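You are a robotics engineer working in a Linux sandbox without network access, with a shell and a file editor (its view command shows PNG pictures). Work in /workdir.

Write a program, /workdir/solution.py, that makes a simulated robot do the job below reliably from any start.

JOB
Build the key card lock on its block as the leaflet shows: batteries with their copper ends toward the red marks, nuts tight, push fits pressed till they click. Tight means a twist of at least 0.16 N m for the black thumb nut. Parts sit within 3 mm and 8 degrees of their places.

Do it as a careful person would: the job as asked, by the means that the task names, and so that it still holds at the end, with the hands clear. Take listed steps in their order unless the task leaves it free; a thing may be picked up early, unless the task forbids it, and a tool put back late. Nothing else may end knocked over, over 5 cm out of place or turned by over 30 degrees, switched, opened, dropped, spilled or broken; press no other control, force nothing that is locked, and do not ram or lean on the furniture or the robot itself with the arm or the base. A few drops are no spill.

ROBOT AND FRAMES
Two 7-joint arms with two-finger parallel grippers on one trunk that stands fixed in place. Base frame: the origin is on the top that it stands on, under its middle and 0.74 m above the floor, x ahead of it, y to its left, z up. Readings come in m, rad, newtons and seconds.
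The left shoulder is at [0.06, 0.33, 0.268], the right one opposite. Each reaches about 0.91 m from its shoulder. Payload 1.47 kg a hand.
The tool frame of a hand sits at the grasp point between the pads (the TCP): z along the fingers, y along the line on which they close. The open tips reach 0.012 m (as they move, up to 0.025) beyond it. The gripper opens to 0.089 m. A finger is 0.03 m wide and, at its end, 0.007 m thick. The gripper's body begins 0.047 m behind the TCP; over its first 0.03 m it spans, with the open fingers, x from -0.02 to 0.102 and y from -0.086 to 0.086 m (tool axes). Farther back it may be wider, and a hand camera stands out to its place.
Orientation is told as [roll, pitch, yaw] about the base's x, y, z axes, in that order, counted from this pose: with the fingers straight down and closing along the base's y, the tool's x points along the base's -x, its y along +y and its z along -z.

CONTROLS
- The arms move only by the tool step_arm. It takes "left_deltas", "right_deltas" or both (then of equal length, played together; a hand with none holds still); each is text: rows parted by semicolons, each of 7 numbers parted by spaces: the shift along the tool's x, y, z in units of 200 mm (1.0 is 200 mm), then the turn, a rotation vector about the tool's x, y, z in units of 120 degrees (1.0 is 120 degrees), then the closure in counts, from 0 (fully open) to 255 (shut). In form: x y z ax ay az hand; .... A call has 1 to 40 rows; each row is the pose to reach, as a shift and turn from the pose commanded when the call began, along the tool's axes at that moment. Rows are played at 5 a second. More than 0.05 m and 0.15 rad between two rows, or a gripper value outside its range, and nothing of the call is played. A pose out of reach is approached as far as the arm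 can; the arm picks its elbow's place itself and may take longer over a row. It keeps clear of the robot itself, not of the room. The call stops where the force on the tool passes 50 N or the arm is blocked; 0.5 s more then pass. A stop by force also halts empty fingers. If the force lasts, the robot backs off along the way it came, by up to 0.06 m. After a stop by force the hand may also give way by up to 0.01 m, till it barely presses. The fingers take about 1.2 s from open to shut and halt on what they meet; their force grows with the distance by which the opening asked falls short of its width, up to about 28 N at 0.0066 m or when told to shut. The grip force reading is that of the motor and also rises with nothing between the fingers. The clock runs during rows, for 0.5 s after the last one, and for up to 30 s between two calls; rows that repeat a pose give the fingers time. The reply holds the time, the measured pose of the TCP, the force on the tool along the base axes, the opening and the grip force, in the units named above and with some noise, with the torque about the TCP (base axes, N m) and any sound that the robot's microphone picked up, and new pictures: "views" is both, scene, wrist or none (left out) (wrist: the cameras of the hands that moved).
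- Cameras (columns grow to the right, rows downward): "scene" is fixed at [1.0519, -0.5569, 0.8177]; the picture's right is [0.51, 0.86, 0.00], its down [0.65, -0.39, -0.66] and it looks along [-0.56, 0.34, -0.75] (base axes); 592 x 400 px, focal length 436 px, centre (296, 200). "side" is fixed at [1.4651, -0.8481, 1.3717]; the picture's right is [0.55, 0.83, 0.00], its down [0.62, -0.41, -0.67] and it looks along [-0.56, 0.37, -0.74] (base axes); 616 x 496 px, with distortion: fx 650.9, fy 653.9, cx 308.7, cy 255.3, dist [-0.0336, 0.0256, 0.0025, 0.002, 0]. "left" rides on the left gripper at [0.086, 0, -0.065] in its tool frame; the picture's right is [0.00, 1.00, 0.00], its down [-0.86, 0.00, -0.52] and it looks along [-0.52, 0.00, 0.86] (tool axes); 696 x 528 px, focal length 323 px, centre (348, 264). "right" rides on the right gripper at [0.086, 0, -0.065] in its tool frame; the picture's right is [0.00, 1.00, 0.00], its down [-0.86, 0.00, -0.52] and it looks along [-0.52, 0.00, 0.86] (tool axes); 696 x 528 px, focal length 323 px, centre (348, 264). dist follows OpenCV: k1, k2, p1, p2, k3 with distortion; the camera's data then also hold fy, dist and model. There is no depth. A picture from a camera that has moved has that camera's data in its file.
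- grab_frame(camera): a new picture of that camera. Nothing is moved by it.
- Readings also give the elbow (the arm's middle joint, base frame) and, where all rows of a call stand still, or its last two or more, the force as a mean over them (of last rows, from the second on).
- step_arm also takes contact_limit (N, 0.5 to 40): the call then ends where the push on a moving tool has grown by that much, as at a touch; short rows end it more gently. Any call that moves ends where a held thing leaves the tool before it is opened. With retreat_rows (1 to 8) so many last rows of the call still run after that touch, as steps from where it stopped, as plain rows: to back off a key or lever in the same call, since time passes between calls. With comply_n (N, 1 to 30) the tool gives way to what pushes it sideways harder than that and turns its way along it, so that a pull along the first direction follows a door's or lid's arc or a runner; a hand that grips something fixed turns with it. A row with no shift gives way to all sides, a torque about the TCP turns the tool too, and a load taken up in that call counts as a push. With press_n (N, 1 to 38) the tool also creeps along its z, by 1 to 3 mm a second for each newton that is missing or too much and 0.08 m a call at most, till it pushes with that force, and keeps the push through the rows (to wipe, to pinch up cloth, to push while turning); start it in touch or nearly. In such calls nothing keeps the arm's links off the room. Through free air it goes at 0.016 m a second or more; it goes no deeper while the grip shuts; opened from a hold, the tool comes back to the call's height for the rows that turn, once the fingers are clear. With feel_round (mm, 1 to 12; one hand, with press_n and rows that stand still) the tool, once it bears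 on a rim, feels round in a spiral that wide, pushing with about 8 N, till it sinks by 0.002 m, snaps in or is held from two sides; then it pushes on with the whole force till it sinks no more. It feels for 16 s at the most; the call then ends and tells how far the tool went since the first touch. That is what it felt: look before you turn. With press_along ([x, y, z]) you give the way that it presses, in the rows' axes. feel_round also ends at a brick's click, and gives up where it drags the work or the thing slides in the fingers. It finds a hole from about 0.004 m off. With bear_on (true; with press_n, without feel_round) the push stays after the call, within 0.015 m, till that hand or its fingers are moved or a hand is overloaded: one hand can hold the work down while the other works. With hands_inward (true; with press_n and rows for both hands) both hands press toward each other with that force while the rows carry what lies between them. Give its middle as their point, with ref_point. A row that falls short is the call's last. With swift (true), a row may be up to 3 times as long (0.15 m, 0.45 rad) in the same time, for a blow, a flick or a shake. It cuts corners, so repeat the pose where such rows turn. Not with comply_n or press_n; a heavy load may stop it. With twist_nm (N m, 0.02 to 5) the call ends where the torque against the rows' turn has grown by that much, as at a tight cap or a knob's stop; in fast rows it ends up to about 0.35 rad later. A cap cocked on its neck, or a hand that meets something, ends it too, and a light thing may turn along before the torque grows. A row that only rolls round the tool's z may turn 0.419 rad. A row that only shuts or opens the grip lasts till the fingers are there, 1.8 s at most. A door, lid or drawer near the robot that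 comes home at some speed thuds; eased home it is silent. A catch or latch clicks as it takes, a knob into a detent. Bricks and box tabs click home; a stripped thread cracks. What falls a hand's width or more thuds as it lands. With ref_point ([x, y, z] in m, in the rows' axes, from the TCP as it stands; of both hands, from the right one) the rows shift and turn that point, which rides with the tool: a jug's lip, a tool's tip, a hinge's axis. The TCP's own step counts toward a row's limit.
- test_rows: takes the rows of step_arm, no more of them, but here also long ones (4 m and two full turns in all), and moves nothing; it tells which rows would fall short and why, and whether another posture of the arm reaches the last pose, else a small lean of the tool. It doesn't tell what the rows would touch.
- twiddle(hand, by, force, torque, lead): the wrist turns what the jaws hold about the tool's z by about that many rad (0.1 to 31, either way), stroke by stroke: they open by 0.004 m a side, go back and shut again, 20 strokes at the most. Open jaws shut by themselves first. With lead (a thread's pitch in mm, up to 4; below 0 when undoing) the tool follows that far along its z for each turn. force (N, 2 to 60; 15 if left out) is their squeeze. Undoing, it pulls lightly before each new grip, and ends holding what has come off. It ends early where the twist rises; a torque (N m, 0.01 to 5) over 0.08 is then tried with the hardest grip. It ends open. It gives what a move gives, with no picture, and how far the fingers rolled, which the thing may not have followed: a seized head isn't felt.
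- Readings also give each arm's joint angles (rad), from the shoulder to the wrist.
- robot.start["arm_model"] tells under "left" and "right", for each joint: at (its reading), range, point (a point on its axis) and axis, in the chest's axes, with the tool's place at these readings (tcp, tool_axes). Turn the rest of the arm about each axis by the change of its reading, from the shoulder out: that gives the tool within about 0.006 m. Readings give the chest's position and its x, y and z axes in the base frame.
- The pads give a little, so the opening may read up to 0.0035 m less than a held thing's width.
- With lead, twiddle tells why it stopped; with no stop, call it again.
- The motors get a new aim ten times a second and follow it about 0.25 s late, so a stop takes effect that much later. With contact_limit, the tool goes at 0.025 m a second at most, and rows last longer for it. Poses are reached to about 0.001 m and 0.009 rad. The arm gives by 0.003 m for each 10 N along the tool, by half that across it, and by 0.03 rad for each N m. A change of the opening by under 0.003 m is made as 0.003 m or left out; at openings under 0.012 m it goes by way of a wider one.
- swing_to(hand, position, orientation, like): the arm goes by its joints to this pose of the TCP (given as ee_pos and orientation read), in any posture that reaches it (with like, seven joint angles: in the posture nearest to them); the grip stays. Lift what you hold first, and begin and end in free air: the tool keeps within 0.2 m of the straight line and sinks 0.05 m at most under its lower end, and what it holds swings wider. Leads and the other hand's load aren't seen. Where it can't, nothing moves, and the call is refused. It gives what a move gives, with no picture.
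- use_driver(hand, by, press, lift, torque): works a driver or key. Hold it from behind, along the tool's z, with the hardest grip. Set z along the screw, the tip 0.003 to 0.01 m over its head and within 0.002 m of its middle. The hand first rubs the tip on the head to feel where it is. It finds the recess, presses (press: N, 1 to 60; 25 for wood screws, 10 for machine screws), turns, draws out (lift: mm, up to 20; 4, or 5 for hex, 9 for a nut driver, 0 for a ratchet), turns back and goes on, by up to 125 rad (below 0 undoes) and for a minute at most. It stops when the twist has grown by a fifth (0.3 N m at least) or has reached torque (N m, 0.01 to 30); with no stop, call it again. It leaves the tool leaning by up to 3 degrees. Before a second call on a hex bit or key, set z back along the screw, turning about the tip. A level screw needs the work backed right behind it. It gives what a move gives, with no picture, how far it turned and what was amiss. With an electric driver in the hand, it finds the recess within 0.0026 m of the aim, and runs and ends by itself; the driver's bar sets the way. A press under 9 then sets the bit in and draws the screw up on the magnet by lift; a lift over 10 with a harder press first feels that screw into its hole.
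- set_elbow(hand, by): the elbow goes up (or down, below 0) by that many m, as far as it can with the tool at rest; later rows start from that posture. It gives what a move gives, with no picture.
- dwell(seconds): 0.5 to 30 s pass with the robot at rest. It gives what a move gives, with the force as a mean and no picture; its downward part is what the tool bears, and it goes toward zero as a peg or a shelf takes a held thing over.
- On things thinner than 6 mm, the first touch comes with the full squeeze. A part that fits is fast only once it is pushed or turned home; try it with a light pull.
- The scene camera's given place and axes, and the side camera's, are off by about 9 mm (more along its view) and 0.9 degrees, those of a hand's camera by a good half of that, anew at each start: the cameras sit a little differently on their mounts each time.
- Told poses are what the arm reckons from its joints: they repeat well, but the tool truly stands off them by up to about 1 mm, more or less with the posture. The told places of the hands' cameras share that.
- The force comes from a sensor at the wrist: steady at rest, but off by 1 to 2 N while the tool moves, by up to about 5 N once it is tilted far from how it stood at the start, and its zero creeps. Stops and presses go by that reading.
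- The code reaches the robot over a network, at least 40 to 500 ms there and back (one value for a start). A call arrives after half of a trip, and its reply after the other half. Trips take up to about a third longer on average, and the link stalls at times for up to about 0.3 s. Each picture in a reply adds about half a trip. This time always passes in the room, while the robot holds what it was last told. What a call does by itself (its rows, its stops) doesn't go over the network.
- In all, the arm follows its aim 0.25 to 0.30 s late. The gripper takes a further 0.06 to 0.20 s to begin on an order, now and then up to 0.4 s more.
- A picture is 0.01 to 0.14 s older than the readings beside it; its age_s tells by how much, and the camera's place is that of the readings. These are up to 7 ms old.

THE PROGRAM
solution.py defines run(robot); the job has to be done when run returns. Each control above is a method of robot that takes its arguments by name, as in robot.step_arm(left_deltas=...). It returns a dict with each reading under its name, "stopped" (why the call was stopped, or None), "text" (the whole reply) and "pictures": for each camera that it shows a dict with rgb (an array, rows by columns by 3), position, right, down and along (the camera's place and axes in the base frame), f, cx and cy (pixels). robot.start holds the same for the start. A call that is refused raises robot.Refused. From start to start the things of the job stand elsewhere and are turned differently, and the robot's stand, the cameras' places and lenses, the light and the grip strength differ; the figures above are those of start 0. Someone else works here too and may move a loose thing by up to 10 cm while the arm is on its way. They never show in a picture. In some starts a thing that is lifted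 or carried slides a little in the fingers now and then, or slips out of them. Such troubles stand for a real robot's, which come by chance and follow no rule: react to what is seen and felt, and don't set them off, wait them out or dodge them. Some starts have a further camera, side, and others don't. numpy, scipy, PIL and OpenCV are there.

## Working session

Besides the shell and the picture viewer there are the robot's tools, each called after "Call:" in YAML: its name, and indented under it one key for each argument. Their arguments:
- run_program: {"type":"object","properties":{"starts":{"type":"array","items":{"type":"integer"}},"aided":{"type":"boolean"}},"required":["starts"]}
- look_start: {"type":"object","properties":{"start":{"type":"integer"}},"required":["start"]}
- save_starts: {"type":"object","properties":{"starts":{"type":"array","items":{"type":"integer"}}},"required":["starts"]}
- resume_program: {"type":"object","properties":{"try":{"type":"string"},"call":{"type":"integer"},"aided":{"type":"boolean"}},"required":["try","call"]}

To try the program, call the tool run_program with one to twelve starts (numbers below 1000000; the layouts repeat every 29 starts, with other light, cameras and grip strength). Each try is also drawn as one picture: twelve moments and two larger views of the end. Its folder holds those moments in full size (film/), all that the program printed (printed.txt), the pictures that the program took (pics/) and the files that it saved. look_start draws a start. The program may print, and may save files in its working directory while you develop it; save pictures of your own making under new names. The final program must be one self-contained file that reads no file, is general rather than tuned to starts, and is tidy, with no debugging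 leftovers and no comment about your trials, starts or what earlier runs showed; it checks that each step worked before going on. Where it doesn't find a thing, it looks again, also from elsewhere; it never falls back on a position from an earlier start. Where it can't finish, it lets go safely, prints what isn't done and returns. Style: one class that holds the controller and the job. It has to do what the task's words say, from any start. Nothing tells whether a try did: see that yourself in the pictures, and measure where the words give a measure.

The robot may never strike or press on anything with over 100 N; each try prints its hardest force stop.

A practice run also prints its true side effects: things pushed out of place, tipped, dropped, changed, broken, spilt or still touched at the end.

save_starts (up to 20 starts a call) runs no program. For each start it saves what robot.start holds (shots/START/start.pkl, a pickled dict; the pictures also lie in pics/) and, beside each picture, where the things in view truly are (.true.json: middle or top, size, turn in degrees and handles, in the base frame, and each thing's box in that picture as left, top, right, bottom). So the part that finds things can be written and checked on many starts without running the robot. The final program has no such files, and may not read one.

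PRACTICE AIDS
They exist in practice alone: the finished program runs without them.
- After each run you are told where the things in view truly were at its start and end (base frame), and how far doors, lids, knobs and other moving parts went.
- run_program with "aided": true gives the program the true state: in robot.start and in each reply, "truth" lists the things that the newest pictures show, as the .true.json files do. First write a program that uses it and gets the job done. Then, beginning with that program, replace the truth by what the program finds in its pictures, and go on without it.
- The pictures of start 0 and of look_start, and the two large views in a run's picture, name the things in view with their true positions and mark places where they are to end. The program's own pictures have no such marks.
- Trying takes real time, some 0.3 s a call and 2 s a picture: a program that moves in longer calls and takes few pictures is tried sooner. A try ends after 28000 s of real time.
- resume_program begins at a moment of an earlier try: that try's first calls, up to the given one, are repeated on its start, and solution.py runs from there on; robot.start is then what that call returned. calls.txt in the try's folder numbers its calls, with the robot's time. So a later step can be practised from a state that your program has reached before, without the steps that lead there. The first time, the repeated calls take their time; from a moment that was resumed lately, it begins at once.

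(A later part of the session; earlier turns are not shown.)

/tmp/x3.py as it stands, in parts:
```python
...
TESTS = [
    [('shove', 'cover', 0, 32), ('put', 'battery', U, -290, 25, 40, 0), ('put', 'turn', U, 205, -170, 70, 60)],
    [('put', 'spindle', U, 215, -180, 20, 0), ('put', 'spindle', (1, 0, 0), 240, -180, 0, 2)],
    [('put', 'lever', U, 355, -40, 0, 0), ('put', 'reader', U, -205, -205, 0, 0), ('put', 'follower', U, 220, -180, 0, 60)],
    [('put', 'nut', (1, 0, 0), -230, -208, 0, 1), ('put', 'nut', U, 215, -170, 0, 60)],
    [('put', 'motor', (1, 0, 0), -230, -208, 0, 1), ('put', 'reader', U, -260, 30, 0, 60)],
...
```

Call:
run_program:
  starts: [81,82,83,84,85,86,87,88,89,90]
  aided: true

```text
start 81: the program ran to its end; ended at 285 s after 165 calls; force stops 0; side effects: none; picture: runs/024_start81/film.png
truly, at the start (base frame, m): lock test block middle [0.57, -0.108, 0.051], turned 7.0 degrees; brass follower middle [0.811, -0.105, 0.015], turned -13.0 degrees; square spindle middle [0.828, -0.19, 0.033], turned 7.0 degrees; lock cover middle [0.585, -0.224, 0.025], turned 7.0 degrees; battery holder middle [0.307, -0.299, 0.016], turned 11.0 degrees; lock battery middle [0.246, -0.179, 0.015], turned 7.0 degrees; lock battery middle [0.33, -0.168, 0.015], turned -173.0 degrees; lock battery middle [0.253, -0.234, 0.015], turned -173.0 degrees; lock battery middle [0.338, -0.222, 0.015], turned 7.0 degrees; card reader module middle [0.458, -0.324, 0.019], turned 7.0 degrees; clutch motor middle [0.536, -0.314, 0.017], turned 77.0 degrees; black thumb nut middle [0.62, -0.303, 0.015], turned 7.0 degrees; black thumb nut middle [0.682, -0.295, 0.015], turned 7.0 degrees; lever handle middle [0.898, -0.15, 0.029],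 turned 7.0 degrees; privacy turn middle [0.749, -0.286, 0.02], turned 37.0 degrees; door lock leaflet middle [0.58, 0.177, 0.133], turned 21.0 degrees
truly, at the end (base frame, m): lock test block middle [0.57, -0.108, 0.051], turned 7.0 degrees; brass follower middle [0.811, -0.105, 0.015], turned -13.0 degrees; square spindle middle [0.828, -0.19, 0.033], turned 7.0 degrees; lock cover middle [0.585, -0.224, 0.025], turned 7.0 degrees; battery holder middle [0.307, -0.299, 0.016], turned 11.0 degrees; lock battery middle [0.246, -0.179, 0.015], turned 7.0 degrees; lock battery middle [0.33, -0.168, 0.015], turned -173.0 degrees; lock battery middle [0.253, -0.234, 0.015], turned -173.0 degrees; lock battery middle [0.338, -0.222, 0.015], turned 7.0 degrees; card reader module middle [0.301, -0.114, 0.015], turned 4.0 degrees; clutch motor middle [0.536, -0.314, 0.017], turned 77.0 degrees; black thumb nut middle [0.62, -0.303, 0.015], turned 7.0 degrees; black thumb nut middle [0.682, -0.295, 0.015], turned 7.0 degrees; lever handle middle [0.898, -0.15, 0.029], turned 7.0 degrees; privacy turn middle [0.749, -0.286, 0.02], turned 37.0 degrees; door lock kit board middle [0.579, -0.182, 0.016], turned 7.0 degrees
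Looking again, since the reader is not where it was.

start 82: the program ran to its end; ended at 143 s after 65 calls; force stops 0; side effects: wj lock reader is still touched; picture: runs/024_start82/film.png
truly, at the start (base frame, m): lock test block middle [0.576, -0.198, 0.051], turned 1.0 degrees; brass follower middle [0.817, -0.223, 0.015], turned -19.0 degrees; square spindle middle [0.823, -0.309, 0.033], turned 1.0 degrees; lock cover middle [0.578, -0.315, 0.025], turned 1.0 degrees; battery holder middle [0.294, -0.357, 0.016], turned 5.0 degrees; lock battery middle [0.247, -0.231, 0.015], turned 1.0 degrees; lock battery middle [0.332, -0.23, 0.015], turned -179.0 degrees; lock battery middle [0.248, -0.286, 0.015], turned -179.0 degrees; lock battery middle [0.333, -0.285, 0.015], turned 1.0 degrees; card reader module middle [0.44, -0.4, 0.019], turned 1.0 degrees; clutch motor middle [0.519, -0.399, 0.017], turned 71.0 degrees; black thumb nut middle [0.604, -0.398, 0.015], turned 1.0 degrees; black thumb nut middle [0.666, -0.397, 0.015], turned 1.0 degrees; lever handle middle [0.898, -0.277, 0.029], turned 1.0 degrees; privacy turn middle [0.734, -0.396, 0.02], turned 31.0 degrees; door lock leaflet middle [0.646, 0.063, 0.133], turned -15.0 degrees
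truly, at the end (base frame, m): lock test block middle [0.576, -0.198, 0.051], turned 1.0 degrees; brass follower middle [0.817, -0.223, 0.015], turned -19.0 degrees; square spindle middle [0.823, -0.309, 0.033], turned 1.0 degrees; lock cover middle [0.578, -0.315, 0.025], turned 1.0 degrees; battery holder middle [0.294, -0.357, 0.016], turned 5.0 degrees; lock battery middle [0.247, -0.231, 0.015], turned 1.0 degrees; lock battery middle [0.332, -0.23, 0.015], turned -179.0 degrees; lock battery middle [0.248, -0.286, 0.015], turned -179.0 degrees; lock battery middle [0.333, -0.285, 0.015], turned 1.0 degrees; card reader module middle [0.374, -0.406, 0.017], turned 1.0 degrees; clutch motor middle [0.519, -0.399, 0.017], turned 71.0 degrees; black thumb nut middle [0.604, -0.398, 0.015], turned 1.0 degrees; black thumb nut middle [0.666, -0.397, 0.015], turned 1.0 degrees; lever handle middle [0.963, -0.321, 0.018], turned -48.0 degrees; privacy turn middle [0.734, -0.396, 0.02], turned 31.0 degrees; door lock kit board middle [0.578, -0.273, 0.016], turned 1.0 degrees
EXC

start 83: the program ran to its end; ended at 1188 s after 718 calls; force stops 0; side effects: none; picture: runs/024_start83/film.png
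truly, at the start (base frame, m): lock test block middle [0.531, -0.11, 0.051], turned 1.0 degrees; brass follower middle [0.772, -0.134, 0.015], turned -19.0 degrees; square spindle middle [0.778, -0.221, 0.033], turned 1.0 degrees; lock cover middle [0.533, -0.227, 0.025], turned 1.0 degrees; battery holder middle [0.249, -0.27, 0.016], turned 5.0 degrees; lock battery middle [0.202, -0.144, 0.015], turned 1.0 degrees; lock battery middle [0.287, -0.142, 0.015], turned -179.0 degrees; lock battery middle [0.203, -0.199, 0.015], turned -179.0 degrees; lock battery middle [0.288, -0.197, 0.015], turned 1.0 degrees; card reader module middle [0.396, -0.313, 0.019], turned 1.0 degrees; clutch motor middle [0.475, -0.311, 0.017], turned 71.0 degrees; black thumb nut middle [0.56, -0.31, 0.015], turned 1.0 degrees; black thumb nut middle [0.622, -0.309, 0.015], turned 1.0 degrees; lever handle middle [0.853, -0.189, 0.029], turned 1.0 degrees; privacy turn middle [0.69, -0.308, 0.02], turned 31.0 degrees; door lock leaflet middle [0.503, 0.137, 0.133], turned 4.0 degrees
truly, at the end (base frame, m): lock test block middle [0.531, -0.11, 0.051], turned 1.0 degrees; brass follower middle [0.772, -0.135, 0.015], turned -19.0 degrees; square spindle middle [0.727, -0.255, 0.016], turned -144.0 degrees; lock cover middle [0.533, -0.227, 0.025], turned 1.0 degrees; battery holder middle [0.249, -0.27, 0.016], turned 5.0 degrees; lock battery middle [0.202, -0.144, 0.015], turned 1.0 degrees; lock battery middle [0.287, -0.142, 0.015], turned -179.0 degrees; lock battery middle [0.203, -0.199, 0.015], turned -179.0 degrees; lock battery middle [0.288, -0.197, 0.015], turned 1.0 degrees; card reader module middle [0.531, -0.125, 0.061], turned 13.0 degrees; clutch motor middle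 [0.475, -0.311, 0.017], turned 71.0 degrees; black thumb nut middle [0.56, -0.31, 0.015], turned 1.0 degrees; black thumb nut middle [0.622, -0.309, 0.015], turned 1.0 degrees; lever handle middle [0.853, -0.189, 0.029], turned 1.0 degrees; privacy turn middle [0.69, -0.308, 0.02], turned 31.0 degrees; door lock kit board middle [0.533, -0.185, 0.016], turned 1.0 degrees
Looking again, since the spindle is not where it was.
Looking again, since the spindle had to be slid clear.
Looking again, since the spindle is not to be seen.
Looking again, since the spindle is not to be seen.
Looking again, since the reader is not where it was.
Looking again, since the reader is not to be seen.

start 84: the program ran to its end; ended at 446 s after 267 calls; force stops 0; side effects: none; picture: runs/024_start84/film.png
truly, at the start (base frame, m): lock test block middle [0.614, -0.24, 0.051], turned -7.0 degrees; brass follower middle [0.849, -0.295, 0.015], turned -27.0 degrees; square spindle middle [0.844, -0.382, 0.033], turned -7.0 degrees; lock cover middle [0.601, -0.356, 0.025], turned -7.0 degrees; battery holder middle [0.313, -0.361, 0.016], turned -3.0 degrees; lock battery middle [0.283, -0.23, 0.015], turned -7.0 degrees; lock battery middle [0.367, -0.24, 0.015], turned 173.0 degrees; lock battery middle [0.277, -0.285, 0.015], turned 173.0 degrees; lock battery middle [0.361, -0.295, 0.015], turned -7.0 degrees; card reader module middle [0.453, -0.423, 0.019], turned -7.0 degrees; clutch motor middle [0.532, -0.432, 0.017], turned 63.0 degrees; black thumb nut middle [0.616, -0.441, 0.015], turned -7.0 degrees; black thumb nut middle [0.678, -0.448, 0.015], turned -7.0 degrees; lever handle middle [0.922, -0.359, 0.029], turned -7.0 degrees; privacy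 turn middle [0.745, -0.456, 0.02], turned 23.0 degrees; door lock leaflet middle [0.666, 0.009, 0.133], turned -8.0 degrees
truly, at the end (base frame, m): lock test block middle [0.614, -0.24, 0.051], turned -7.0 degrees; brass follower middle [0.849, -0.295, 0.015], turned -27.0 degrees; square spindle middle [0.844, -0.382, 0.033], turned -7.0 degrees; lock cover middle [0.601, -0.356, 0.025], turned -7.0 degrees; battery holder middle [0.316, -0.344, 0.016], turned -2.0 degrees; lock battery middle [0.283, -0.23, 0.015], turned -7.0 degrees; lock battery middle [0.367, -0.24, 0.015], turned 173.0 degrees; lock battery middle [0.277, -0.285, 0.015], turned 173.0 degrees; lock battery middle [0.361, -0.295, 0.015], turned -7.0 degrees; card reader module middle [0.453, -0.423, 0.019], turned -7.0 degrees; clutch motor middle [0.393, -0.181, 0.017], turned 9.0 degrees; black thumb nut middle [0.616, -0.442, 0.015], turned -6.0 degrees; black thumb nut middle [0.621, -0.359, 0.049], turned -25.0 degrees; lever handle middle [0.922, -0.359, 0.029], turned -7.0 degrees; privacy turn middle [0.745, -0.456, 0.02], turned 23.0 degrees; door lock kit board middle [0.606, -0.314, 0.016], turned -7.0 degrees
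Looking again, since the holder is not where it was.
Looking again, since the motor is not where it was.

start 85: the program ran to its end; ended at 1403 s after 618 calls; force stops 0; side effects: none; picture: runs/024_start85/film.png
truly, at the start (base frame, m): lock test block middle [0.586, -0.146, 0.051], turned 5.0 degrees; brass follower middle [0.828, -0.153, 0.015], turned -15.0 degrees; square spindle middle [0.84, -0.239, 0.033], turned 5.0 degrees; lock cover middle [0.596, -0.262, 0.025], turned 5.0 degrees; battery holder middle [0.316, -0.325, 0.016], turned 9.0 degrees; lock battery middle [0.26, -0.202, 0.015], turned 5.0 degrees; lock battery middle [0.345, -0.195, 0.015], turned -175.0 degrees; lock battery middle [0.265, -0.257, 0.015], turned -175.0 degrees; lock battery middle [0.35, -0.25, 0.015], turned 5.0 degrees; card reader module middle [0.465, -0.357, 0.019], turned 5.0 degrees; clutch motor middle [0.544, -0.35, 0.017], turned 75.0 degrees; black thumb nut middle [0.629, -0.343, 0.015], turned 5.0 degrees; black thumb nut middle [0.69, -0.337, 0.015], turned 5.0 degrees; lever handle middle [0.912, -0.202, 0.029], turned 5.0 degrees; privacy turn middle [0.758, -0.332, 0.02], turned 35.0 degrees; door lock leaflet middle [0.508, 0.119, 0.133], turned 21.0 degrees
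truly, at the end (base frame, m): lock test block middle [0.586, -0.146, 0.051], turned 5.0 degrees; brass follower middle [0.828, -0.153, 0.015], turned -15.0 degrees; square spindle middle [0.84, -0.239, 0.033], turned 5.0 degrees; lock cover middle [0.596, -0.262, 0.025], turned 5.0 degrees; battery holder middle [0.316, -0.325, 0.016], turned 9.0 degrees; lock battery middle [0.26, -0.202, 0.015], turned 5.0 degrees; lock battery middle [0.345, -0.195, 0.015], turned -175.0 degrees; lock battery middle [0.265, -0.257, 0.015], turned -175.0 degrees; lock battery middle [0.35, -0.25, 0.015], turned 5.0 degrees; card reader module middle [0.465, -0.357, 0.019], turned 5.0 degrees; clutch motor middle [0.579, -0.258, 0.051], turned 1.0 degrees; black thumb nut middle [0.629, -0.343, 0.015], turned 5.0 degrees; black thumb nut middle [0.69, -0.337, 0.015], turned 5.0 degrees; lever handle middle [0.933, -0.111, 0.019], turned 170.0 degrees; privacy turn middle [0.758, -0.332, 0.02], turned 35.0 degrees; door lock kit board middle [0.593, -0.22, 0.016], turned 5.0 degrees
Looking again, since the lever is not where it was.
Looking again, since the lever had to be set down for a better grip.
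Looking again, since the lever cannot be gripped where it seems to lie.
Looking again, since the lever cannot be gripped where it seems to lie.
Looking again, since the motor is not where it was.
Looking again, since the motor is not to be seen.
Looking again, since the motor is not to be seen.

start 86: the program ran to its end; ended at 275 s after 164 calls; force stops 0; side effects: none; picture: runs/024_start86/film.png
truly, at the start (base frame, m): lock test block middle [0.533, -0.165, 0.051], turned 0.0 degrees; brass follower middle [0.773, -0.194, 0.015], turned -20.0 degrees; square spindle middle [0.778, -0.281, 0.033], turned 0.0 degrees; lock cover middle [0.533, -0.282, 0.025], turned 0.0 degrees; battery holder middle [0.247, -0.318, 0.016], turned 4.0 degrees; lock battery middle [0.203, -0.191, 0.015], turned 0.0 degrees; lock battery middle [0.288, -0.192, 0.015], turned 180.0 degrees; lock battery middle [0.203, -0.246, 0.015], turned 180.0 degrees; lock battery middle [0.288, -0.247, 0.015], turned 0.0 degrees; card reader module middle [0.393, -0.364, 0.019], turned 0.0 degrees; clutch motor middle [0.472, -0.365, 0.017], turned 70.0 degrees; black thumb nut middle [0.557, -0.365, 0.015], turned 0.0 degrees; black thumb nut middle [0.619, -0.365, 0.015], turned 0.0 degrees; lever handle middle [0.853, -0.251, 0.029], turned 0.0 degrees; privacy turn middle [0.687, -0.366, 0.02], turned 30.0 degrees; door lock kit board middle [0.533, -0.24, 0.016], turned 0.0 degrees
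truly, at the end (base frame, m): lock test block middle [0.533, -0.165, 0.051], turned 0.0 degrees; brass follower middle [0.773, -0.194, 0.015], turned -20.0 degrees; square spindle middle [0.778, -0.281, 0.033], turned 0.0 degrees; lock cover middle [0.533, -0.282, 0.025], turned 0.0 degrees; battery holder middle [0.247, -0.318, 0.016], turned 4.0 degrees; lock battery middle [0.203, -0.191, 0.015], turned 0.0 degrees; lock battery middle [0.288, -0.192, 0.015], turned 180.0 degrees; lock battery middle [0.203, -0.246, 0.015], turned 180.0 degrees; lock battery middle [0.288, -0.247, 0.015], turned 0.0 degrees; card reader module middle [0.393, -0.364, 0.019], turned 0.0 degrees; clutch motor middle [0.472, -0.365, 0.017], turned 70.0 degrees; black thumb nut middle [0.747, -0.338, 0.015], turned 0.0 degrees; black thumb nut middle [0.619, -0.365, 0.015], turned 0.0 degrees; lever handle middle [0.853, -0.251, 0.029], turned 0.0 degrees; privacy turn middle [0.687, -0.366, 0.02], turned 30.0 degrees; door lock kit board middle [0.533, -0.24, 0.016], turned 0.0 degrees
Looking again, since the nut is not where it was.

start 87: the program ran to its end; ended at 174 s after 89 calls; force stops 0; side effects: none; picture: runs/024_start87/film.png
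truly, at the start (base frame, m): lock test block middle [0.581, -0.098, 0.051], turned 8.0 degrees; brass follower middle [0.822, -0.091, 0.015], turned -12.0 degrees; square spindle middle [0.84, -0.176, 0.033], turned 8.0 degrees; lock cover middle [0.598, -0.213, 0.025], turned 8.0 degrees; battery holder middle [0.321, -0.292, 0.016], turned 12.0 degrees; lock battery middle [0.258, -0.173, 0.015], turned 8.0 degrees; lock battery middle [0.342, -0.161, 0.015], turned -172.0 degrees; lock battery middle [0.266, -0.228, 0.015], turned -172.0 degrees; lock battery middle [0.35, -0.215, 0.015], turned 8.0 degrees; card reader module middle [0.472, -0.316, 0.019], turned 8.0 degrees; clutch motor middle [0.55, -0.304, 0.017], turned 78.0 degrees; black thumb nut middle [0.634, -0.292, 0.015], turned 8.0 degrees; black thumb nut middle [0.696, -0.283, 0.015], turned 8.0 degrees; lever handle middle [0.909, -0.135, 0.029], turned 8.0 degrees; privacy turn middle [0.763, -0.273, 0.02], turned 38.0 degrees; door lock leaflet middle [0.492, 0.119, 0.133], turned 5.0 degrees
truly, at the end (base frame, m): lock test block middle [0.581, -0.098, 0.051], turned 8.0 degrees; brass follower middle [0.822, -0.091, 0.015], turned -12.0 degrees; square spindle middle [0.84, -0.176, 0.033], turned 8.0 degrees; lock cover middle [0.598, -0.213, 0.025], turned 8.0 degrees; battery holder middle [0.321, -0.292, 0.016], turned 12.0 degrees; lock battery middle [0.258, -0.173, 0.015], turned 8.0 degrees; lock battery middle [0.343, -0.162, 0.015], turned -172.0 degrees; lock battery middle [0.528, -0.137, 0.055], turned 11.0 degrees; lock battery middle [0.35, -0.215, 0.015], turned 8.0 degrees; card reader module middle [0.472, -0.316, 0.019], turned 8.0 degrees; clutch motor middle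 [0.55, -0.304, 0.017], turned 78.0 degrees; black thumb nut middle [0.634, -0.292, 0.015], turned 8.0 degrees; black thumb nut middle [0.696, -0.283, 0.015], turned 8.0 degrees; lever handle middle [0.909, -0.135, 0.029], turned 8.0 degrees; privacy turn middle [0.763, -0.273, 0.02], turned 38.0 degrees; door lock kit board middle [0.592, -0.172, 0.016], turned 8.0 degrees

start 88: the program ran to its end; ended at 186 s after 83 calls; force stops 0; side effects: wj lock cell2 is still touched; picture: runs/024_start88/film.png
truly, at the start (base frame, m): lock test block middle [0.526, -0.096, 0.051], turned 9.0 degrees; brass follower middle [0.767, -0.085, 0.015], turned -11.0 degrees; square spindle middle [0.786, -0.17, 0.033], turned 9.0 degrees; lock cover middle [0.545, -0.211, 0.025], turned 9.0 degrees; battery holder middle [0.27, -0.295, 0.016], turned 13.0 degrees; lock battery middle [0.205, -0.178, 0.015], turned 9.0 degrees; lock battery middle [0.288, -0.164, 0.015], turned -171.0 degrees; lock battery middle [0.213, -0.232, 0.015], turned -171.0 degrees; lock battery middle [0.297, -0.218, 0.015], turned 9.0 degrees; card reader module middle [0.421, -0.316, 0.019], turned 9.0 degrees; clutch motor middle [0.499, -0.303, 0.017], turned 79.0 degrees; black thumb nut middle [0.583, -0.289, 0.015], turned 9.0 degrees; black thumb nut middle [0.644, -0.279, 0.015], turned 9.0 degrees; lever handle middle [0.855, -0.127, 0.029], turned 9.0 degrees; privacy turn middle [0.711, -0.268, 0.02], turned 39.0 degrees; door lock leaflet middle [0.503, 0.139, 0.133], turned 6.0 degrees
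truly, at the end (base frame, m): lock test block middle [0.526, -0.096, 0.051], turned 9.0 degrees; brass follower middle [0.767, -0.085, 0.015], turned -11.0 degrees; square spindle middle [0.786, -0.17, 0.033], turned 9.0 degrees; lock cover middle [0.545, -0.212, 0.025], turned 9.0 degrees; battery holder middle [0.27, -0.295, 0.016], turned 13.0 degrees; lock battery middle [0.205, -0.178, 0.015], turned 9.0 degrees; lock battery middle [0.288, -0.164, 0.015], turned -171.0 degrees; lock battery middle [0.235, -0.119, 0.015], turned 110.0 degrees; lock battery middle [0.297, -0.218, 0.015], turned 9.0 degrees; card reader module middle [0.421, -0.316, 0.019], turned 9.0 degrees; clutch motor middle [0.499, -0.303, 0.017], turned 79.0 degrees; black thumb nut middle [0.583, -0.289, 0.015], turned 9.0 degrees; black thumb nut middle [0.644, -0.279, 0.015], turned 9.0 degrees; lever handle middle [0.855, -0.127, 0.029], turned 9.0 degrees; privacy turn middle [0.711, -0.268, 0.02], turned 39.0 degrees; door lock kit board middle [0.538, -0.17, 0.016], turned 9.0 degrees
EXC

start 89: the program ran to its end; ended at 113 s after 59 calls; force stops 0; side effects: wj lock spindle is still touched; picture: runs/024_start89/film.png
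truly, at the start (base frame, m): lock test block middle [0.574, -0.222, 0.051], turned -4.0 degrees; brass follower middle [0.811, -0.268, 0.015], turned -24.0 degrees; square spindle middle [0.81, -0.355, 0.033], turned -4.0 degrees; lock cover middle [0.565, -0.339, 0.025], turned -4.0 degrees; battery holder middle [0.278, -0.355, 0.016], turned 0.0 degrees; lock battery middle [0.243, -0.225, 0.015], turned -4.0 degrees; lock battery middle [0.328, -0.232, 0.015], turned 176.0 degrees; lock battery middle [0.239, -0.28, 0.015], turned 176.0 degrees; lock battery middle [0.324, -0.287, 0.015], turned -4.0 degrees; card reader module middle [0.421, -0.411, 0.019], turned -4.0 degrees; clutch motor middle [0.499, -0.417, 0.017], turned 66.0 degrees; black thumb nut middle [0.584, -0.423, 0.015], turned -4.0 degrees; black thumb nut middle [0.646, -0.428, 0.015], turned -4.0 degrees; lever handle middle [0.887, -0.329, 0.029], turned -4.0 degrees; privacy turn middle [0.714, -0.433, 0.02], turned 26.0 degrees; door lock leaflet middle [0.664, 0.001, 0.133], turned -9.0 degrees
truly, at the end (base frame, m): lock test block middle [0.574, -0.222, 0.051], turned -4.0 degrees; brass follower middle [0.811, -0.268, 0.015], turned -24.0 degrees; square spindle middle [0.776, -0.417, 0.033], turned -74.0 degrees; lock cover middle [0.565, -0.339, 0.025], turned -4.0 degrees; battery holder middle [0.278, -0.355, 0.016], turned 0.0 degrees; lock battery middle [0.243, -0.225, 0.015], turned -4.0 degrees; lock battery middle [0.328, -0.232, 0.015], turned 176.0 degrees; lock battery middle [0.239, -0.28, 0.015], turned 176.0 degrees; lock battery middle [0.324, -0.287, 0.015], turned -4.0 degrees; card reader module middle [0.421, -0.411, 0.019], turned -4.0 degrees; clutch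 motor middle [0.499, -0.417, 0.017], turned 66.0 degrees; black thumb nut middle [0.584, -0.423, 0.015], turned -4.0 degrees; black thumb nut middle [0.646, -0.428, 0.015], turned -4.0 degrees; lever handle middle [0.887, -0.329, 0.029], turned -4.0 degrees; privacy turn middle [0.714, -0.433, 0.02], turned 26.0 degrees; door lock kit board middle [0.568, -0.297, 0.016], turned -4.0 degrees
EXC

start 90: the program ran to its end; ended at 1206 s after 819 calls; force stops 0; side effects: none; picture: runs/024_start90/film.png
truly, at the start (base frame, m): lock test block middle [0.555, -0.109, 0.051], turned 10.0 degrees; brass follower middle [0.796, -0.097, 0.015], turned -10.0 degrees; square spindle middle [0.816, -0.182, 0.033], turned 10.0 degrees; lock cover middle [0.574, -0.224, 0.025], turned 10.0 degrees; battery holder middle [0.299, -0.309, 0.016], turned 14.0 degrees; lock battery middle [0.234, -0.191, 0.015], turned 10.0 degrees; lock battery middle [0.318, -0.177, 0.015], turned -170.0 degrees; lock battery middle [0.243, -0.245, 0.015], turned -170.0 degrees; lock battery middle [0.327, -0.231, 0.015], turned 10.0 degrees; card reader module middle [0.451, -0.329, 0.019], turned 10.0 degrees; clutch motor middle [0.529, -0.316, 0.017], turned 80.0 degrees; black thumb nut middle [0.613, -0.302, 0.015], turned 10.0 degrees; black thumb nut middle [0.674, -0.292, 0.015], turned 10.0 degrees; lever handle middle [0.884, -0.139, 0.029], turned 10.0 degrees; privacy turn middle [0.741, -0.28, 0.02], turned 40.0 degrees; door lock leaflet middle [0.501, 0.142, 0.133], turned 0.0 degrees
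truly, at the end (base frame, m): lock test block middle [0.555, -0.109, 0.051], turned 10.0 degrees; brass follower middle [0.796, -0.097, 0.015], turned -10.0 degrees; square spindle middle [0.816, -0.182, 0.033], turned 10.0 degrees; lock cover middle [0.575, -0.217, 0.025], turned 13.0 degrees; battery holder middle [0.488, -0.131, 0.063], turned 18.0 degrees; lock battery middle [0.234, -0.191, 0.015], turned 10.0 degrees; lock battery middle [0.318, -0.177, 0.015], turned -170.0 degrees; lock battery middle [0.243, -0.245, 0.015], turned -170.0 degrees; lock battery middle [0.327, -0.231, 0.015], turned 10.0 degrees; card reader module middle [0.451, -0.329, 0.019], turned 10.0 degrees; clutch motor middle [0.529, -0.316, 0.017], turned 80.0 degrees; black thumb nut middle [0.613, -0.302, 0.015], turned 10.0 degrees; black thumb nut middle [0.674, -0.292, 0.015], turned 10.0 degrees; lever handle middle [0.884, -0.139, 0.029], turned 10.0 degrees; privacy turn middle [0.693, -0.205, 0.054], turned 10.0 degrees; door lock kit board middle [0.567, -0.183, 0.016], turned 10.0 degrees
Looking again, since the holder is not where it was.
Looking again, since the holder is not to be seen.
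Looking again, since the holder is not to be seen.
Looking again, since the holder is not to be seen.
Looking again, since the turn is not where it was.
Looking again, since the turn is not to be seen.
Looking again, since the turn is not to be seen.
Looking again, since the turn is not to be seen.
```

```bash
cd /workdir
cat > dev/tl.sh <<'E'
# tl.sh RUN starts : short log of the displacement tests
r=$1; shift
for s in "$@"; do echo "== $s"; awk '/^TEST/{f=1} f' /workdir/runs/${r}_start$s/dev.txt | grep -v "measure_block\|confirm (\|TOUCH\|taken w\|^  File\|~~\|HELD\|UNKNOWN" | uniq | sed 's/ M \[[^]]*\]//; s/x-axis.*slack/slack/; s/guess ([^)]*)//; s/  */ /g; s/\(\.[0-9]\)[0-9]\([ )]\)/\1\2/g' | cut -c1-130; done
E
sh dev/tl.sh 024 81 82 84 86 87 88 89
```

```text
== 81
TEST put motor [(1, 0, 0), -230, -208, 0, 1]
PLAN none motor
FAILED motor RuntimeError('no plan for the set-up')
TEST put reader [(0, 0, 1), -260, 30, 0, 60]
PLAN reader right cost 0.1 lean 0/0 slack 18 0.1 s at 107 s
 TRUE reader off by [-1.3 -0.4 -0.3] yaw -1 tilt 0
PLAN reader right cost 0.0 lean 0/0 slack 18 0.1 s at 137 s
 FORGET reader
TROUBLE the reader is not where it was at call 70 144 s
INSPECT reader call 112 2 s cpu 0.10/0.1 (-140.1 -205.1 -0.0 | -0.0 0.0 0.1)
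INSPECT reader call 148 5 s cpu 0.74/1.0 0.73/1.0 0.73/1.0 (-264.4 28.2 -4.0 | -0.1 -10.8 -3.9)
 TRUE reader off by [-0.2 -0.8 -0.1] yaw 0 tilt 13
PLAN reader right cost 0.9 lean 3/7 slack 18 0.2 s at 254 s
 TRUE reader off by [-0.3 -0.8 -0.1] yaw 0 tilt 13
 159 measure_held reader moved (0.0 0.0 -0.0 | 0.0 -0.8 -0.0) share 0.4 at (-264.5 28.0 48.4 | -0.1 -11.6 -3.5)
 AFTER reader off by [-0.9 0.5 -0.1] yaw -0 tilt 13
FETCHED reader 275 s
 touch (-275.6 28.5 -46.0 | 0.2 -10.4 -3.4) F [-0.4 -1. 0.3] w 41.9
END 284.5
== 82
TEST put lever [(0, 0, 1), 355, -40, 0, 0]
PLAN lever right cost 4.5 lean 45/45 slack 18 0.5 s at 80 s
 FORGET lever
FAILED lever RuntimeError('the lever is not where it was')
TEST put reader [(0, 0, 1), -205, -205, 0, 0]
PLAN reader right cost 0.2 lean 0/0 slack 18 0.1 s at 122 s
 TRUE reader off by [-0.7 0.1 -0.3] yaw 0 tilt 0
Traceback (most recent call last):
AttributeError: 'types.SimpleNamespace' object has no attribute 'goal'

== 84
TEST shove holder [0, 33]
 touch tip [-284.2 -155.4 15.84] F [ 0.2 0.1 -0.1] w 0.0
 shoved tip [-284.2 -123.1 15.94] F [-1.2 -3.9 6.6] w 0.0
PLAN holder right cost 0.8 lean 0/0 slack 18 0.2 s at 113 s
 FORGET holder
TROUBLE the holder is not where it was at call 57 119 s
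INSPECT holder call 99 8 s cpu 0.92/1.4 0.47/0.8 0.42/0.7 (-284.2 -137.2 0.4 | 0.0 0.0 4.8)
 TRUE holder off by [-0.6 0.3 0.3] yaw -0 tilt 0
PLAN holder right cost 0.7 lean 0/0 slack 18 0.1 s at 178 s
 TRUE holder off by [0.3 0.2 0.3] yaw -0 tilt 0
 110 measure_held holder moved (0.0 -0.0 0.1 | -0.0 0.0 0.0) share 0.5 at (-285.0 -137.0 52.9 | 0.1 0.0 4.9)
 AFTER holder off by [ 0.3 -0.1 -0.4] yaw -1 tilt 0
FETCHED holder 205 s
 touch (-208.4 -136.4 -42.7 | 0.1 0.0 4.9) F [-0.3 0.7 0.1] w 39.2
TEST put motor [(0, 0, 1), -230, 30, 0, 60]
PLAN motor right cost 0.4 lean 0/0 slack 18 0.1 s at 215 s
 TRUE motor off by [0.3 0.4 0.2] yaw -1 tilt 0
PLAN motor right cost 0.4 lean 0/0 slack 18 0.0 s at 242 s
 FORGET motor
TROUBLE the motor is not where it was at call 138 247 s
INSPECT motor call 180 12 s cpu 0.28/0.6 0.13/0.5 0.29/0.5 (61.3 -280.1 16.8 | -171.9 -4.5 0.3)
INSPECT motor call 216 5 s cpu 0.85/1.3 0.84/1.3 0.63/1.0 (-226.8 33.8 0.3 | 0.0 0.0 16.1)
 TRUE motor off by [ 0.1 -0.4 0.2] yaw -1 tilt 0
PLAN motor right cost 0.1 lean 0/0 slack 18 0.1 s at 367 s
 TRUE motor off by [ 0.4 -0.3 0.2] yaw -0 tilt 0
 227 measure_held motor moved (-0.0 0.0 0.0 | -0.0 -0.3 -0.0) share 0.6 at (-226.9 34.3 52.3 | 0.0 -0.2 15.7)
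 AFTER motor off by [ 1.2 0.1 -0.3] yaw -0 tilt 0
FETCHED motor 387 s
 touch (-283.9 33.8 -42.9 | 0.0 -0.2 15.7) F [-0.1 0.7 0. ] w 31.9
TEST put nut [(0, 0, 1), 20, -117, 0, 60]
PLAN nut right cost 0.1 lean 0/0 slack 18 0.3 s at 396 s
 TRUE nut off by [-0.7 -0.6 0.2] yaw -17 tilt 0
PLAN nut right cost 0.4 lean 0/0 slack 18 1.3 s at 421 s
 TRUE nut off by [-1. -0.6 0.2] yaw -33 tilt 0
 261 measure_held nut moved (-0.0 -0.0 0.1 | -0.0 0.0 -0.0) share 0.4 at (24.8 -199.7 51.7 | 0.0 0.2 32.7)
 AFTER nut off by [ 1.3 0.5 -0.6] yaw -32 tilt 0
FETCHED nut 437 s
 touch (50.6 -260.0 -73.8 | -0.2 0.0 2.7) F [ 0.1 0.4 -0.3] w 21.6
END 446.3
== 86
TEST put nut [(1, 0, 0), -230, -208, 0, 1]
PLAN none nut
FAILED nut RuntimeError('no plan for the set-up')
TEST put nut [(0, 0, 1), 215, -170, 0, 60]
PLAN nut right cost 0.2 lean 0/0 slack 18 0.8 s at 110 s
 TRUE nut off by [-0.3 -0.3 0.2] yaw -0 tilt 0
PLAN nut right cost 0.3 lean 0/0 slack 18 1.5 s at 137 s
 FORGET nut
TROUBLE the nut is not where it was at call 69 145 s
INSPECT nut call 111 2 s cpu 0.05/0.2 0.00/0.0 (99.1 -199.1 13.7 | -32.5 177.0 -0.0)
 TRUE nut off by [-11.7 -0.2 0.1] yaw 159 tilt 0
INSPECT nut call 147 3 s cpu 0.81/1.5 0.81/1.5 0.78/1.5 (215.0 -171.0 0.0 | -0.0 -0.0 15.3)
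 TRUE nut off by [ 0.2 -0.6 0.2] yaw -15 tilt 0
PLAN nut right cost 0.3 lean 0/0 slack 18 1.2 s at 250 s
 TRUE nut off by [0.1 0.8 0.1] yaw -11 tilt 0
 158 measure_held nut moved (-0.1 -0.1 -0.0 | 0.0 -0.0 0.0) share 0.3 at (87.1 -200.4 52.6 | -0.1 -0.2 11.1)
 AFTER nut off by [0. 0.2 0.5] yaw -11 tilt 0
FETCHED nut 267 s
 touch (236.6 -199.8 -73.8 | -0.1 -0.1 11.1) F [0.2 0.2 0.5] w 22.1
END 275.3
== 87
TEST put battery [(0, 0, 1), -60, -30, 10, 65]
PLAN battery right cost 1.7 lean 7/7 slack 18 0.3 s at 72 s
 TRUE battery off by [-0.7 -0.2 -0.1] yaw -0 tilt 15
PLAN battery right cost 1.4 lean 0/0 slack 18 0.7 s at 131 s
 TRUE battery off by [-1. -0.2 -0.1] yaw -0 tilt 15
 75 measure_held battery moved (0.0 -0.0 0.1 | 0.0 -0.0 -0.0) share 0.6 at (-244.5 -28.2 51.7 | 0.1 -0.0 179.9)
 AFTER battery off by [ 1. 0.1 -0.3] yaw -0 tilt 14
FETCHED battery 149 s
 touch (-138.9 -19.7 -47.1 | 0.1 -0.0 179.9) F [-0.3 -0.1 0.8] w 13.5
TEST put follower [(0, 0, 1), 110, -15, 0, 62]
PLAN follower right cost 2.2 lean 45/45 slack 18 0.2 s at 159 s
 TRUE follower off by [-0.1 -0.2 0.5] yaw 1 tilt 0
 FORGET follower
FAILED follower RuntimeError('the follower has something in the way of the fingers')
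END 174.0
== 88
TEST shove cover [0, 32]
 touch tip [ 0.5 -116.8 33.64] F [-0.1 -0.2 0.6] w 0.0
 shoved tip [ 1.7 -87.0 33.84] F [ 0.4 -3.4 5.8] w 0.0
PLAN cover right cost 0.0 lean 0/0 slack 18 0.1 s at 123 s
 TRUE cover off by [ 0.8 -1. -0.3] yaw -1 tilt 0
 64 measure_held cover moved (-0.1 0.0 -0.3 | 0.0 -0.3 0.0) share 0.6 at (-0.0 -116.5 52.0 | 0.1 -0.3 0.2)
 AFTER cover off by [0.7 1.3 0.2] yaw -1 tilt 0
FETCHED cover 142 s
 touch (0.1 -117.3 -40.0 | -0.2 -0.2 -0.4) F [ 0.3 -0.2 -2.3] w 58.0
TEST put battery [(0, 0, 1), -290, 25, 40, 0]
PLAN none battery
PLAN battery right cost 2.8 lean 15/15 slack 18 0.9 s at 153 s
 TRUE battery off by [-0.3 -0.7 -0.1] yaw -0 tilt 15
Traceback (most recent call last):
AttributeError: 'types.SimpleNamespace' object has no attribute 'goal'

== 89
TEST put spindle [(0, 0, 1), 215, -180, 20, 0]
PLAN spindle right cost 0.9 lean 15/15 slack 18 0.2 s at 68 s
 TRUE spindle off by [ 0.5 -0.2 -0.1] yaw -90 tilt 0
Traceback (most recent call last):
AttributeError: 'types.SimpleNamespace' object has no attribute 'goal'
```

```bash
cd /workdir && sh dev/tl.sh 024 83 85 90 | grep -v "^PLAN none\|FORGET" | cut -c1-110
```

```text
== 83
TEST put spindle [(0, 0, 1), 215, -170, 0, 60]
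PLAN spindle right cost 1.2 lean 7/7 slack 18 0.1 s at 78 s
 TRUE spindle off by [-0.5 0.3 -0.1] yaw -91 tilt 0
PLAN spindle right cost 0.3 lean 7/7 slack 18 0.2 s at 134 s
TROUBLE the spindle is not where it was at call 67 140 s
INSPECT spindle call 109 3 s cpu 0.64/1.0 0.59/0.9 0.34/0.6 (201.7 -172.1 8.2 | -29.8 -88.4 -45.7)
 TRUE spindle off by [-0. 0.7 -0.2] yaw 0 tilt 90
INSPECT spindle call 145 3 s cpu 0.51/0.9 0.43/0.8 0.27/0.5 (201.6 -172.1 8.3 | -37.2 -84.2 -37.2)
 TRUE spindle off by [ 0.3 0.9 -0.3] yaw -90 tilt 90
DRAG spindle (201.7 -172.1 8.2 | -29.8 -88.4 -45.7)
TROUBLE the spindle had to be slid clear at call 151 283 s
INSPECT spindle call 189 3 s cpu 0.48/0.8 0.34/0.5 0.19/0.4 (207.7 -168.5 8.3 | -42.3 -82.5 -42.3)
 TRUE spindle off by [-0. 0.3 -0.3] yaw -91 tilt 90
INSPECT spindle call 221 1 s cpu 0.55/0.7 0.29/0.4 (319.9 -227.7 -0.1 | 126.1 2.1 126.4)
INSPECT spindle call 233 3 s cpu 0.40/0.7 0.39/0.7 0.39/0.6 (315.8 -225.7 8.3 | -0.5 -89.9 -0.5)
TROUBLE the spindle is not to be seen at call 233 405 s
INSPECT spindle call 275 3 s cpu 0.34/0.5 0.28/0.4 0.29/0.4 (182.4 -125.3 8.3 | 90.4 -52.6 90.4)
 TRUE spindle off by [-1.7 -0.2 -0.3] yaw 96 tilt 90
INSPECT spindle call 311 2 s cpu 0.46/0.7 0.46/0.6 0.40/0.6 (266.8 -226.8 8.2 | -127.1 -0.2 -127.1)
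INSPECT spindle call 323 3 s cpu 0.37/0.6 0.35/0.6 0.30/0.4 (265.8 -224.1 8.2 | 127.1 -0.4 127.0)
INSPECT spindle call 335 2 s cpu 0.19/0.2 (-154.8 -204.1 8.4 | 91.2 -51.9 91.2)
TROUBLE the spindle is not to be seen at call 335 565 s
INSPECT spindle call 373 3 s cpu 0.49/0.8 0.37/0.6 0.21/0.4 (207.5 -168.3 8.5 | -42.2 -82.6 -42.1)
 TRUE spindle off by [ 0.1 0.4 -0.3] yaw -91 tilt 90
INSPECT spindle call 405 3 s cpu 0.19/0.3 (-347.1 -244.2 8.7 | 0.8 -89.9 0.8)
INSPECT spindle call 417 3 s cpu 0.32/0.4 0.30/0.4 0.31/0.4 (247.3 -118.7 0.2 | 0.0 0.0 17.6)
TROUBLE the spindle is not to be seen at call 417 702 s
FAILED spindle TimeoutError()
TEST put reader [(0, 0, 1), 10, -10, 10, 62]
PLAN reader right cost 0.1 lean 0/0 slack 18 0.1 s at 707 s
 TRUE reader off by [-0.3 -0.6 -0.3] yaw 0 tilt 0
PLAN reader right cost 0.1 lean 0/0 slack 18 0.1 s at 737 s
TROUBLE the reader is not where it was at call 440 742 s
INSPECT reader call 482 2 s cpu 0.07/0.1 (-137.5 -205.3 0.3 | -0.0 0.0 -9.6)
INSPECT reader call 518 2 s cpu 0.04/0.0 (17.3 -228.5 -3.5 | 9.0 -11.2 77.1)
INSPECT reader call 530 3 s cpu 0.03/0.0 (-377.8 -235.9 0.5 | 0.0 0.0 115.8)
INSPECT spindle call 542 3 s cpu 0.50/0.8 0.33/0.5 0.18/0.4 (207.7 -168.8 8.4 | -42.3 -82.5 -42.2)
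 TRUE spindle off by [ 0.1 0.3 -0.3] yaw -91 tilt 90
INSPECT spindle call 578 3 s cpu 0.14/0.2 (-328.1 -247.6 8.7 | -0.1 -89.9 -0.1)
INSPECT spindle call 590 3 s cpu 0.50/0.8 0.48/0.7 0.41/0.5 (178.2 -128.9 6.4 | 93.5 -62.1 101.9)
 TRUE spindle off by [0.3 1. 2.5] yaw -8 tilt 90
TROUBLE the reader is not to be seen at call 590 985 s
INSPECT reader call 628 2 s cpu 0.06/0.1 (-137.5 -205.1 0.1 | -0.0 0.0 -10.8)
INSPECT reader call 660 5 s cpu 0.04/0.0 (-25.9 79.6 0.0 | 0.0 0.0 179.8)
INSPECT spindle call 672 3 s cpu 0.46/0.7 0.36/0.6 0.23/0.4 (207.4 -168.7 8.2 | -42.2 -82.6 -42.2)
 TRUE spindle off by [ 0.2 0.4 -0.3] yaw -91 tilt 90
INSPECT spindle call 704 3 s cpu 0.46/0.6 0.43/0.6 0.30/0.5 (318.2 -227.7 8.2 | 0.0 -89.9 0.0)
INSPECT spindle call 716 3 s cpu 0.45/0.7 0.39/0.7 0.37/0.6 (362.8 -226.7 5.0 | -8.0 -90.9 9.2)
TROUBLE the reader is not to be seen at call 716 1183 s
FAILED reader TimeoutError()
END 1188.3
== 85
TEST put lever [(0, 0, 1), 240, -190, 90, 50]
PLAN lever right cost 3.1 lean 45/45 slack 18 0.4 s at 94 s
 TRUE lever off by [-1.4 -2.9 -0.1] yaw 0 tilt 0
PLAN lever right cost 3.1 lean 45/45 slack 18 0.8 s at 159 s
TROUBLE the lever is not where it was at call 72 168 s
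INSPECT lever call 114 7 s cpu 0.83/1.1 0.73/0.9 0.51/0.7 (196.5 -213.3 10.9 | -56.5 77.1 56.2)
 TRUE lever off by [ 1.5 -1.8 0.8] yaw -70 tilt 90
PLAN lever right cost 7.1 lean 52/59 slack 18 1.7 s at 229 s
 TRUE lever off by [ 0.7 -1.6 0.8] yaw -70 tilt 90
TROUBLE the lever had to be set down for a better grip at call 129 275 s
INSPECT lever call 167 10 s cpu 0.62/1.1 0.56/1.0 0.49/0.9 (303.9 29.2 -21.5 | 1.7 -0.1 74.8)
 TRUE lever off by [ -1.2 -13.3 12.7] yaw 90 tilt 90
DRAG lever (303.9 29.2 -21.5 | 1.7 -0.1 74.8)
TROUBLE the lever cannot be gripped where it seems to lie at call 167 329 s
INSPECT lever call 209 10 s cpu 0.61/1.1 0.58/1.0 0.46/0.9 (296.0 -3.0 13.8 | -60.4 80.1 57.2)
 TRUE lever off by [ 1.7 -1.8 -0.1] yaw -76 tilt 90
DRAG lever (296.0 -3.0 13.8 | -60.4 80.1 57.2)
TROUBLE the lever cannot be gripped where it seems to lie at call 209 413 s
INSPECT lever call 247 10 s cpu 0.63/1.1 0.47/0.9 0.45/0.9 (295.8 -2.9 13.8 | -60.2 80.2 57.1)
 TRUE lever off by [ 1.8 -1.7 -0.1] yaw -76 tilt 90
DRAG lever (295.8 -2.9 13.8 | -60.2 80.2 57.1)
TROUBLE the lever cannot be gripped where it seems to lie at call 247 493 s
FAILED lever TimeoutError()
TEST put motor [(0, 0, 1), -20, -117, 0, 60]
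PLAN motor right cost 0.3 lean 0/0 slack 18 0.1 s at 521 s
 TRUE motor off by [ 0.5 -0.4 0.2] yaw -1 tilt 0
PLAN motor right cost 0.4 lean 0/0 slack 18 0.0 s at 550 s
TROUBLE the motor is not where it was at call 270 557 s
INSPECT motor call 312 14 s cpu 0.12/0.4 0.11/0.4 0.13/0.4 (26.9 -309.0 17.0 | -171.8 -8.3 0.6)
INSPECT motor call 348 28 s cpu 0.19/0.4 0.07/0.4 0.24/0.4 (-424.2 -263.9 17.2 | -112.9 133.1 -9.2)
INSPECT motor call 360 24 s cpu 0.22/0.5 0.12/0.4 0.15/0.4 (-70.9 -286.7 6.2 | -171.4 -2.8 -7.1)
INSPECT motor call 360 0 s cpu []
INSPECT lever call 372 10 s cpu 0.60/1.1 0.47/0.9 0.44/0.9 (295.6 -2.8 13.9 | -60.2 80.2 57.1)
 TRUE lever off by [ 1.8 -1.9 -0.1] yaw -76 tilt 90
INSPECT lever call 408 10 s cpu 0.60/1.1 0.60/1.1 0.45/0.9 (295.7 -3.0 13.9 | -60.3 80.2 57.1)
 TRUE lever off by [ 1.7 -1.7 -0.1] yaw -76 tilt 90
TROUBLE the motor is not to be seen at call 408 848 s
INSPECT motor call 446 14 s cpu 0.18/0.5 0.11/0.4 0.09/0.4 (-27.1 -309.0 20.0 | -169.9 -8.7 -5.5)
INSPECT motor call 478 17 s cpu 0.23/0.5 0.17/0.3 0.14/0.3 (42.0 44.7 57.5 | 120.3 -120.8 14.1)
INSPECT motor call 490 28 s cpu 0.19/0.5 0.04/0.4 0.04/0.3 (-385.0 -359.5 16.9 | -172.0 2.9 -0.1)
INSPECT motor call 502 3 s cpu 0.04/0.0 (75.7 68.9 8.0 | 70.7 -68.3 70.7)
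TROUBLE the motor is not to be seen at call 502 1079 s
INSPECT motor call 544 14 s cpu 0.17/0.4 0.05/0.4 0.12/0.3 (8.8 -281.0 17.1 | -172.0 -0.9 0.1)
INSPECT motor call 580 30 s cpu 0.16/0.4 0.10/0.4 0.12/0.4 (284.5 -382.7 28.4 | -165.0 -12.2 34.1)
INSPECT motor call 592 29 s cpu 0.16/0.6 0.01/0.5 0.06/0.4 (-434.7 -366.4 19.6 | -172.3 50.1 1.0)
INSPECT motor call 604 31 s cpu 0.06/0.4 0.04/0.4 0.14/0.4 (-59.8 -353.5 17.2 | -172.0 -1.6 0.1)
INSPECT motor call 616 28 s cpu 0.45/0.7 0.43/0.7 0.35/0.6 (223.5 -360.5 1.2 | 11.5 3.0 178.5)
TROUBLE the motor is not to be seen at call 616 1371 s
FAILED motor TimeoutError()
END 1403.1
== 90
TEST put cover [(0, 0, 1), 0, -110, 3, 40]
PLAN cover right cost 0.0 lean 0/0 slack 18 0.1 s at 72 s
 TRUE cover off by [ 0.2 0.2 -0.3] yaw 0 tilt 0
PLAN cover right cost 0.0 lean 0/0 slack 18 0.1 s at 126 s
 TRUE cover off by [ 0.3 0.6 -0.3] yaw 0 tilt 0
 74 measure_held cover moved (0.3 -0.0 0.0 | -0.0 -0.1 -0.4) share 0.4 at (1.3 -110.0 51.7 | -0.1 -0.1 2.9)
 AFTER cover off by [ 0.5 0.1 -0. ] yaw 1 tilt 0
FETCHED cover 143 s
 touch (1.8 -110.4 -40.0 | -0.1 -0.2 3.5) F [ 0.7 0. -2.5] w 58.0
TEST put holder [(0, 0, 1), -70, -10, 8, 62]
PLAN holder right cost 0.6 lean 8/8 slack 18 0.2 s at 153 s
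 TRUE holder off by [0.3 0. 0.3] yaw 1 tilt 0
PLAN holder right cost 1.4 lean 8/8 slack 18 0.2 s at 183 s
TROUBLE the holder is not where it was at call 102 188 s
INSPECT holder call 144 4 s cpu 0.00/0.0 (-291.5 -146.7 0.1 | 0.0 0.0 8.9)
TROUBLE the holder is not to be seen at call 168 280 s
INSPECT holder call 206 4 s cpu 0.00/0.0 (-290.2 -162.7 0.1 | 0.0 0.0 0.3)
TROUBLE the holder is not to be seen at call 226 362 s
INSPECT holder call 268 4 s cpu 0.00/0.0 (-292.8 -162.2 0.0 | 0.0 0.0 8.3)
TROUBLE the holder is not to be seen at call 292 453 s
INSPECT holder call 330 4 s cpu 0.00/0.0 (-291.4 -146.8 0.2 | 0.0 0.0 4.0)
TROUBLE the holder is not to be seen at call 350 539 s
FAILED holder TimeoutError()
TEST put turn [(0, 0, 1), 120, -117, 0, 60]
PLAN turn right cost 0.1 lean 0/0 slack 18 0.0 s at 550 s
 TRUE turn off by [0.3 0.8 0.7] yaw -2 tilt 0
PLAN turn right cost 0.3 lean 0/0 slack 18 0.1 s at 575 s
TROUBLE the turn is not where it was at call 373 580 s
INSPECT holder call 415 4 s cpu 0.00/0.0 (-290.0 -155.4 0.0 | -0.0 0.0 -0.8)
INSPECT turn call 451 2 s cpu 0.00/0.0 (155.9 -203.1 -0.0 | 0.0 0.0 20.0)
INSPECT turn call 487 2 s cpu 0.27/0.2 (-143.2 -226.1 -5.4 | 12.7 1.1 -0.0)
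TROUBLE the turn is not to be seen at call 487 737 s
INSPECT holder call 525 4 s cpu 0.00/0.0 (-290.2 -160.6 0.2 | 0.0 0.0 0.3)
INSPECT turn call 557 2 s cpu 0.00/0.0 (149.9 -191.6 0.1 | 0.0 0.0 28.6)
INSPECT turn call 589 2 s cpu []
TROUBLE the turn is not to be seen at call 589 879 s
INSPECT holder call 631 4 s cpu 0.00/0.0 (-291.7 -150.7 0.2 | -0.0 0.0 2.8)
INSPECT turn call 667 2 s cpu 0.00/0.0 (162.4 -195.4 0.0 | 0.0 0.0 37.2)
TROUBLE the turn is not to be seen at call 691 1016 s
INSPECT holder call 729 4 s cpu 0.00/0.0 (-289.8 -154.0 0.3 | -0.0 0.0 -4.5)
INSPECT turn call 761 1 s cpu 0.00/-0.0 (149.5 -203.0 0.2 | 0.0 0.0 37.1)
INSPECT turn call 793 2 s cpu 0.18/0.1 (-146.1 -228.9 0.3 | -0.0 0.0 2.2)
INSPECT turn call 805 2 s cpu 0.15/0.1 (-62.1 -257.7 0.3 | 0.0 0.0 120.2)
INSPECT turn call 817 2 s cpu 0.11/0.1 (21.7 -233.8 0.3 | 0.0 0.0 20.7)
TROUBLE the turn is not to be seen at call 817 1202 s
FAILED turn TimeoutError()
END 1205.9
```

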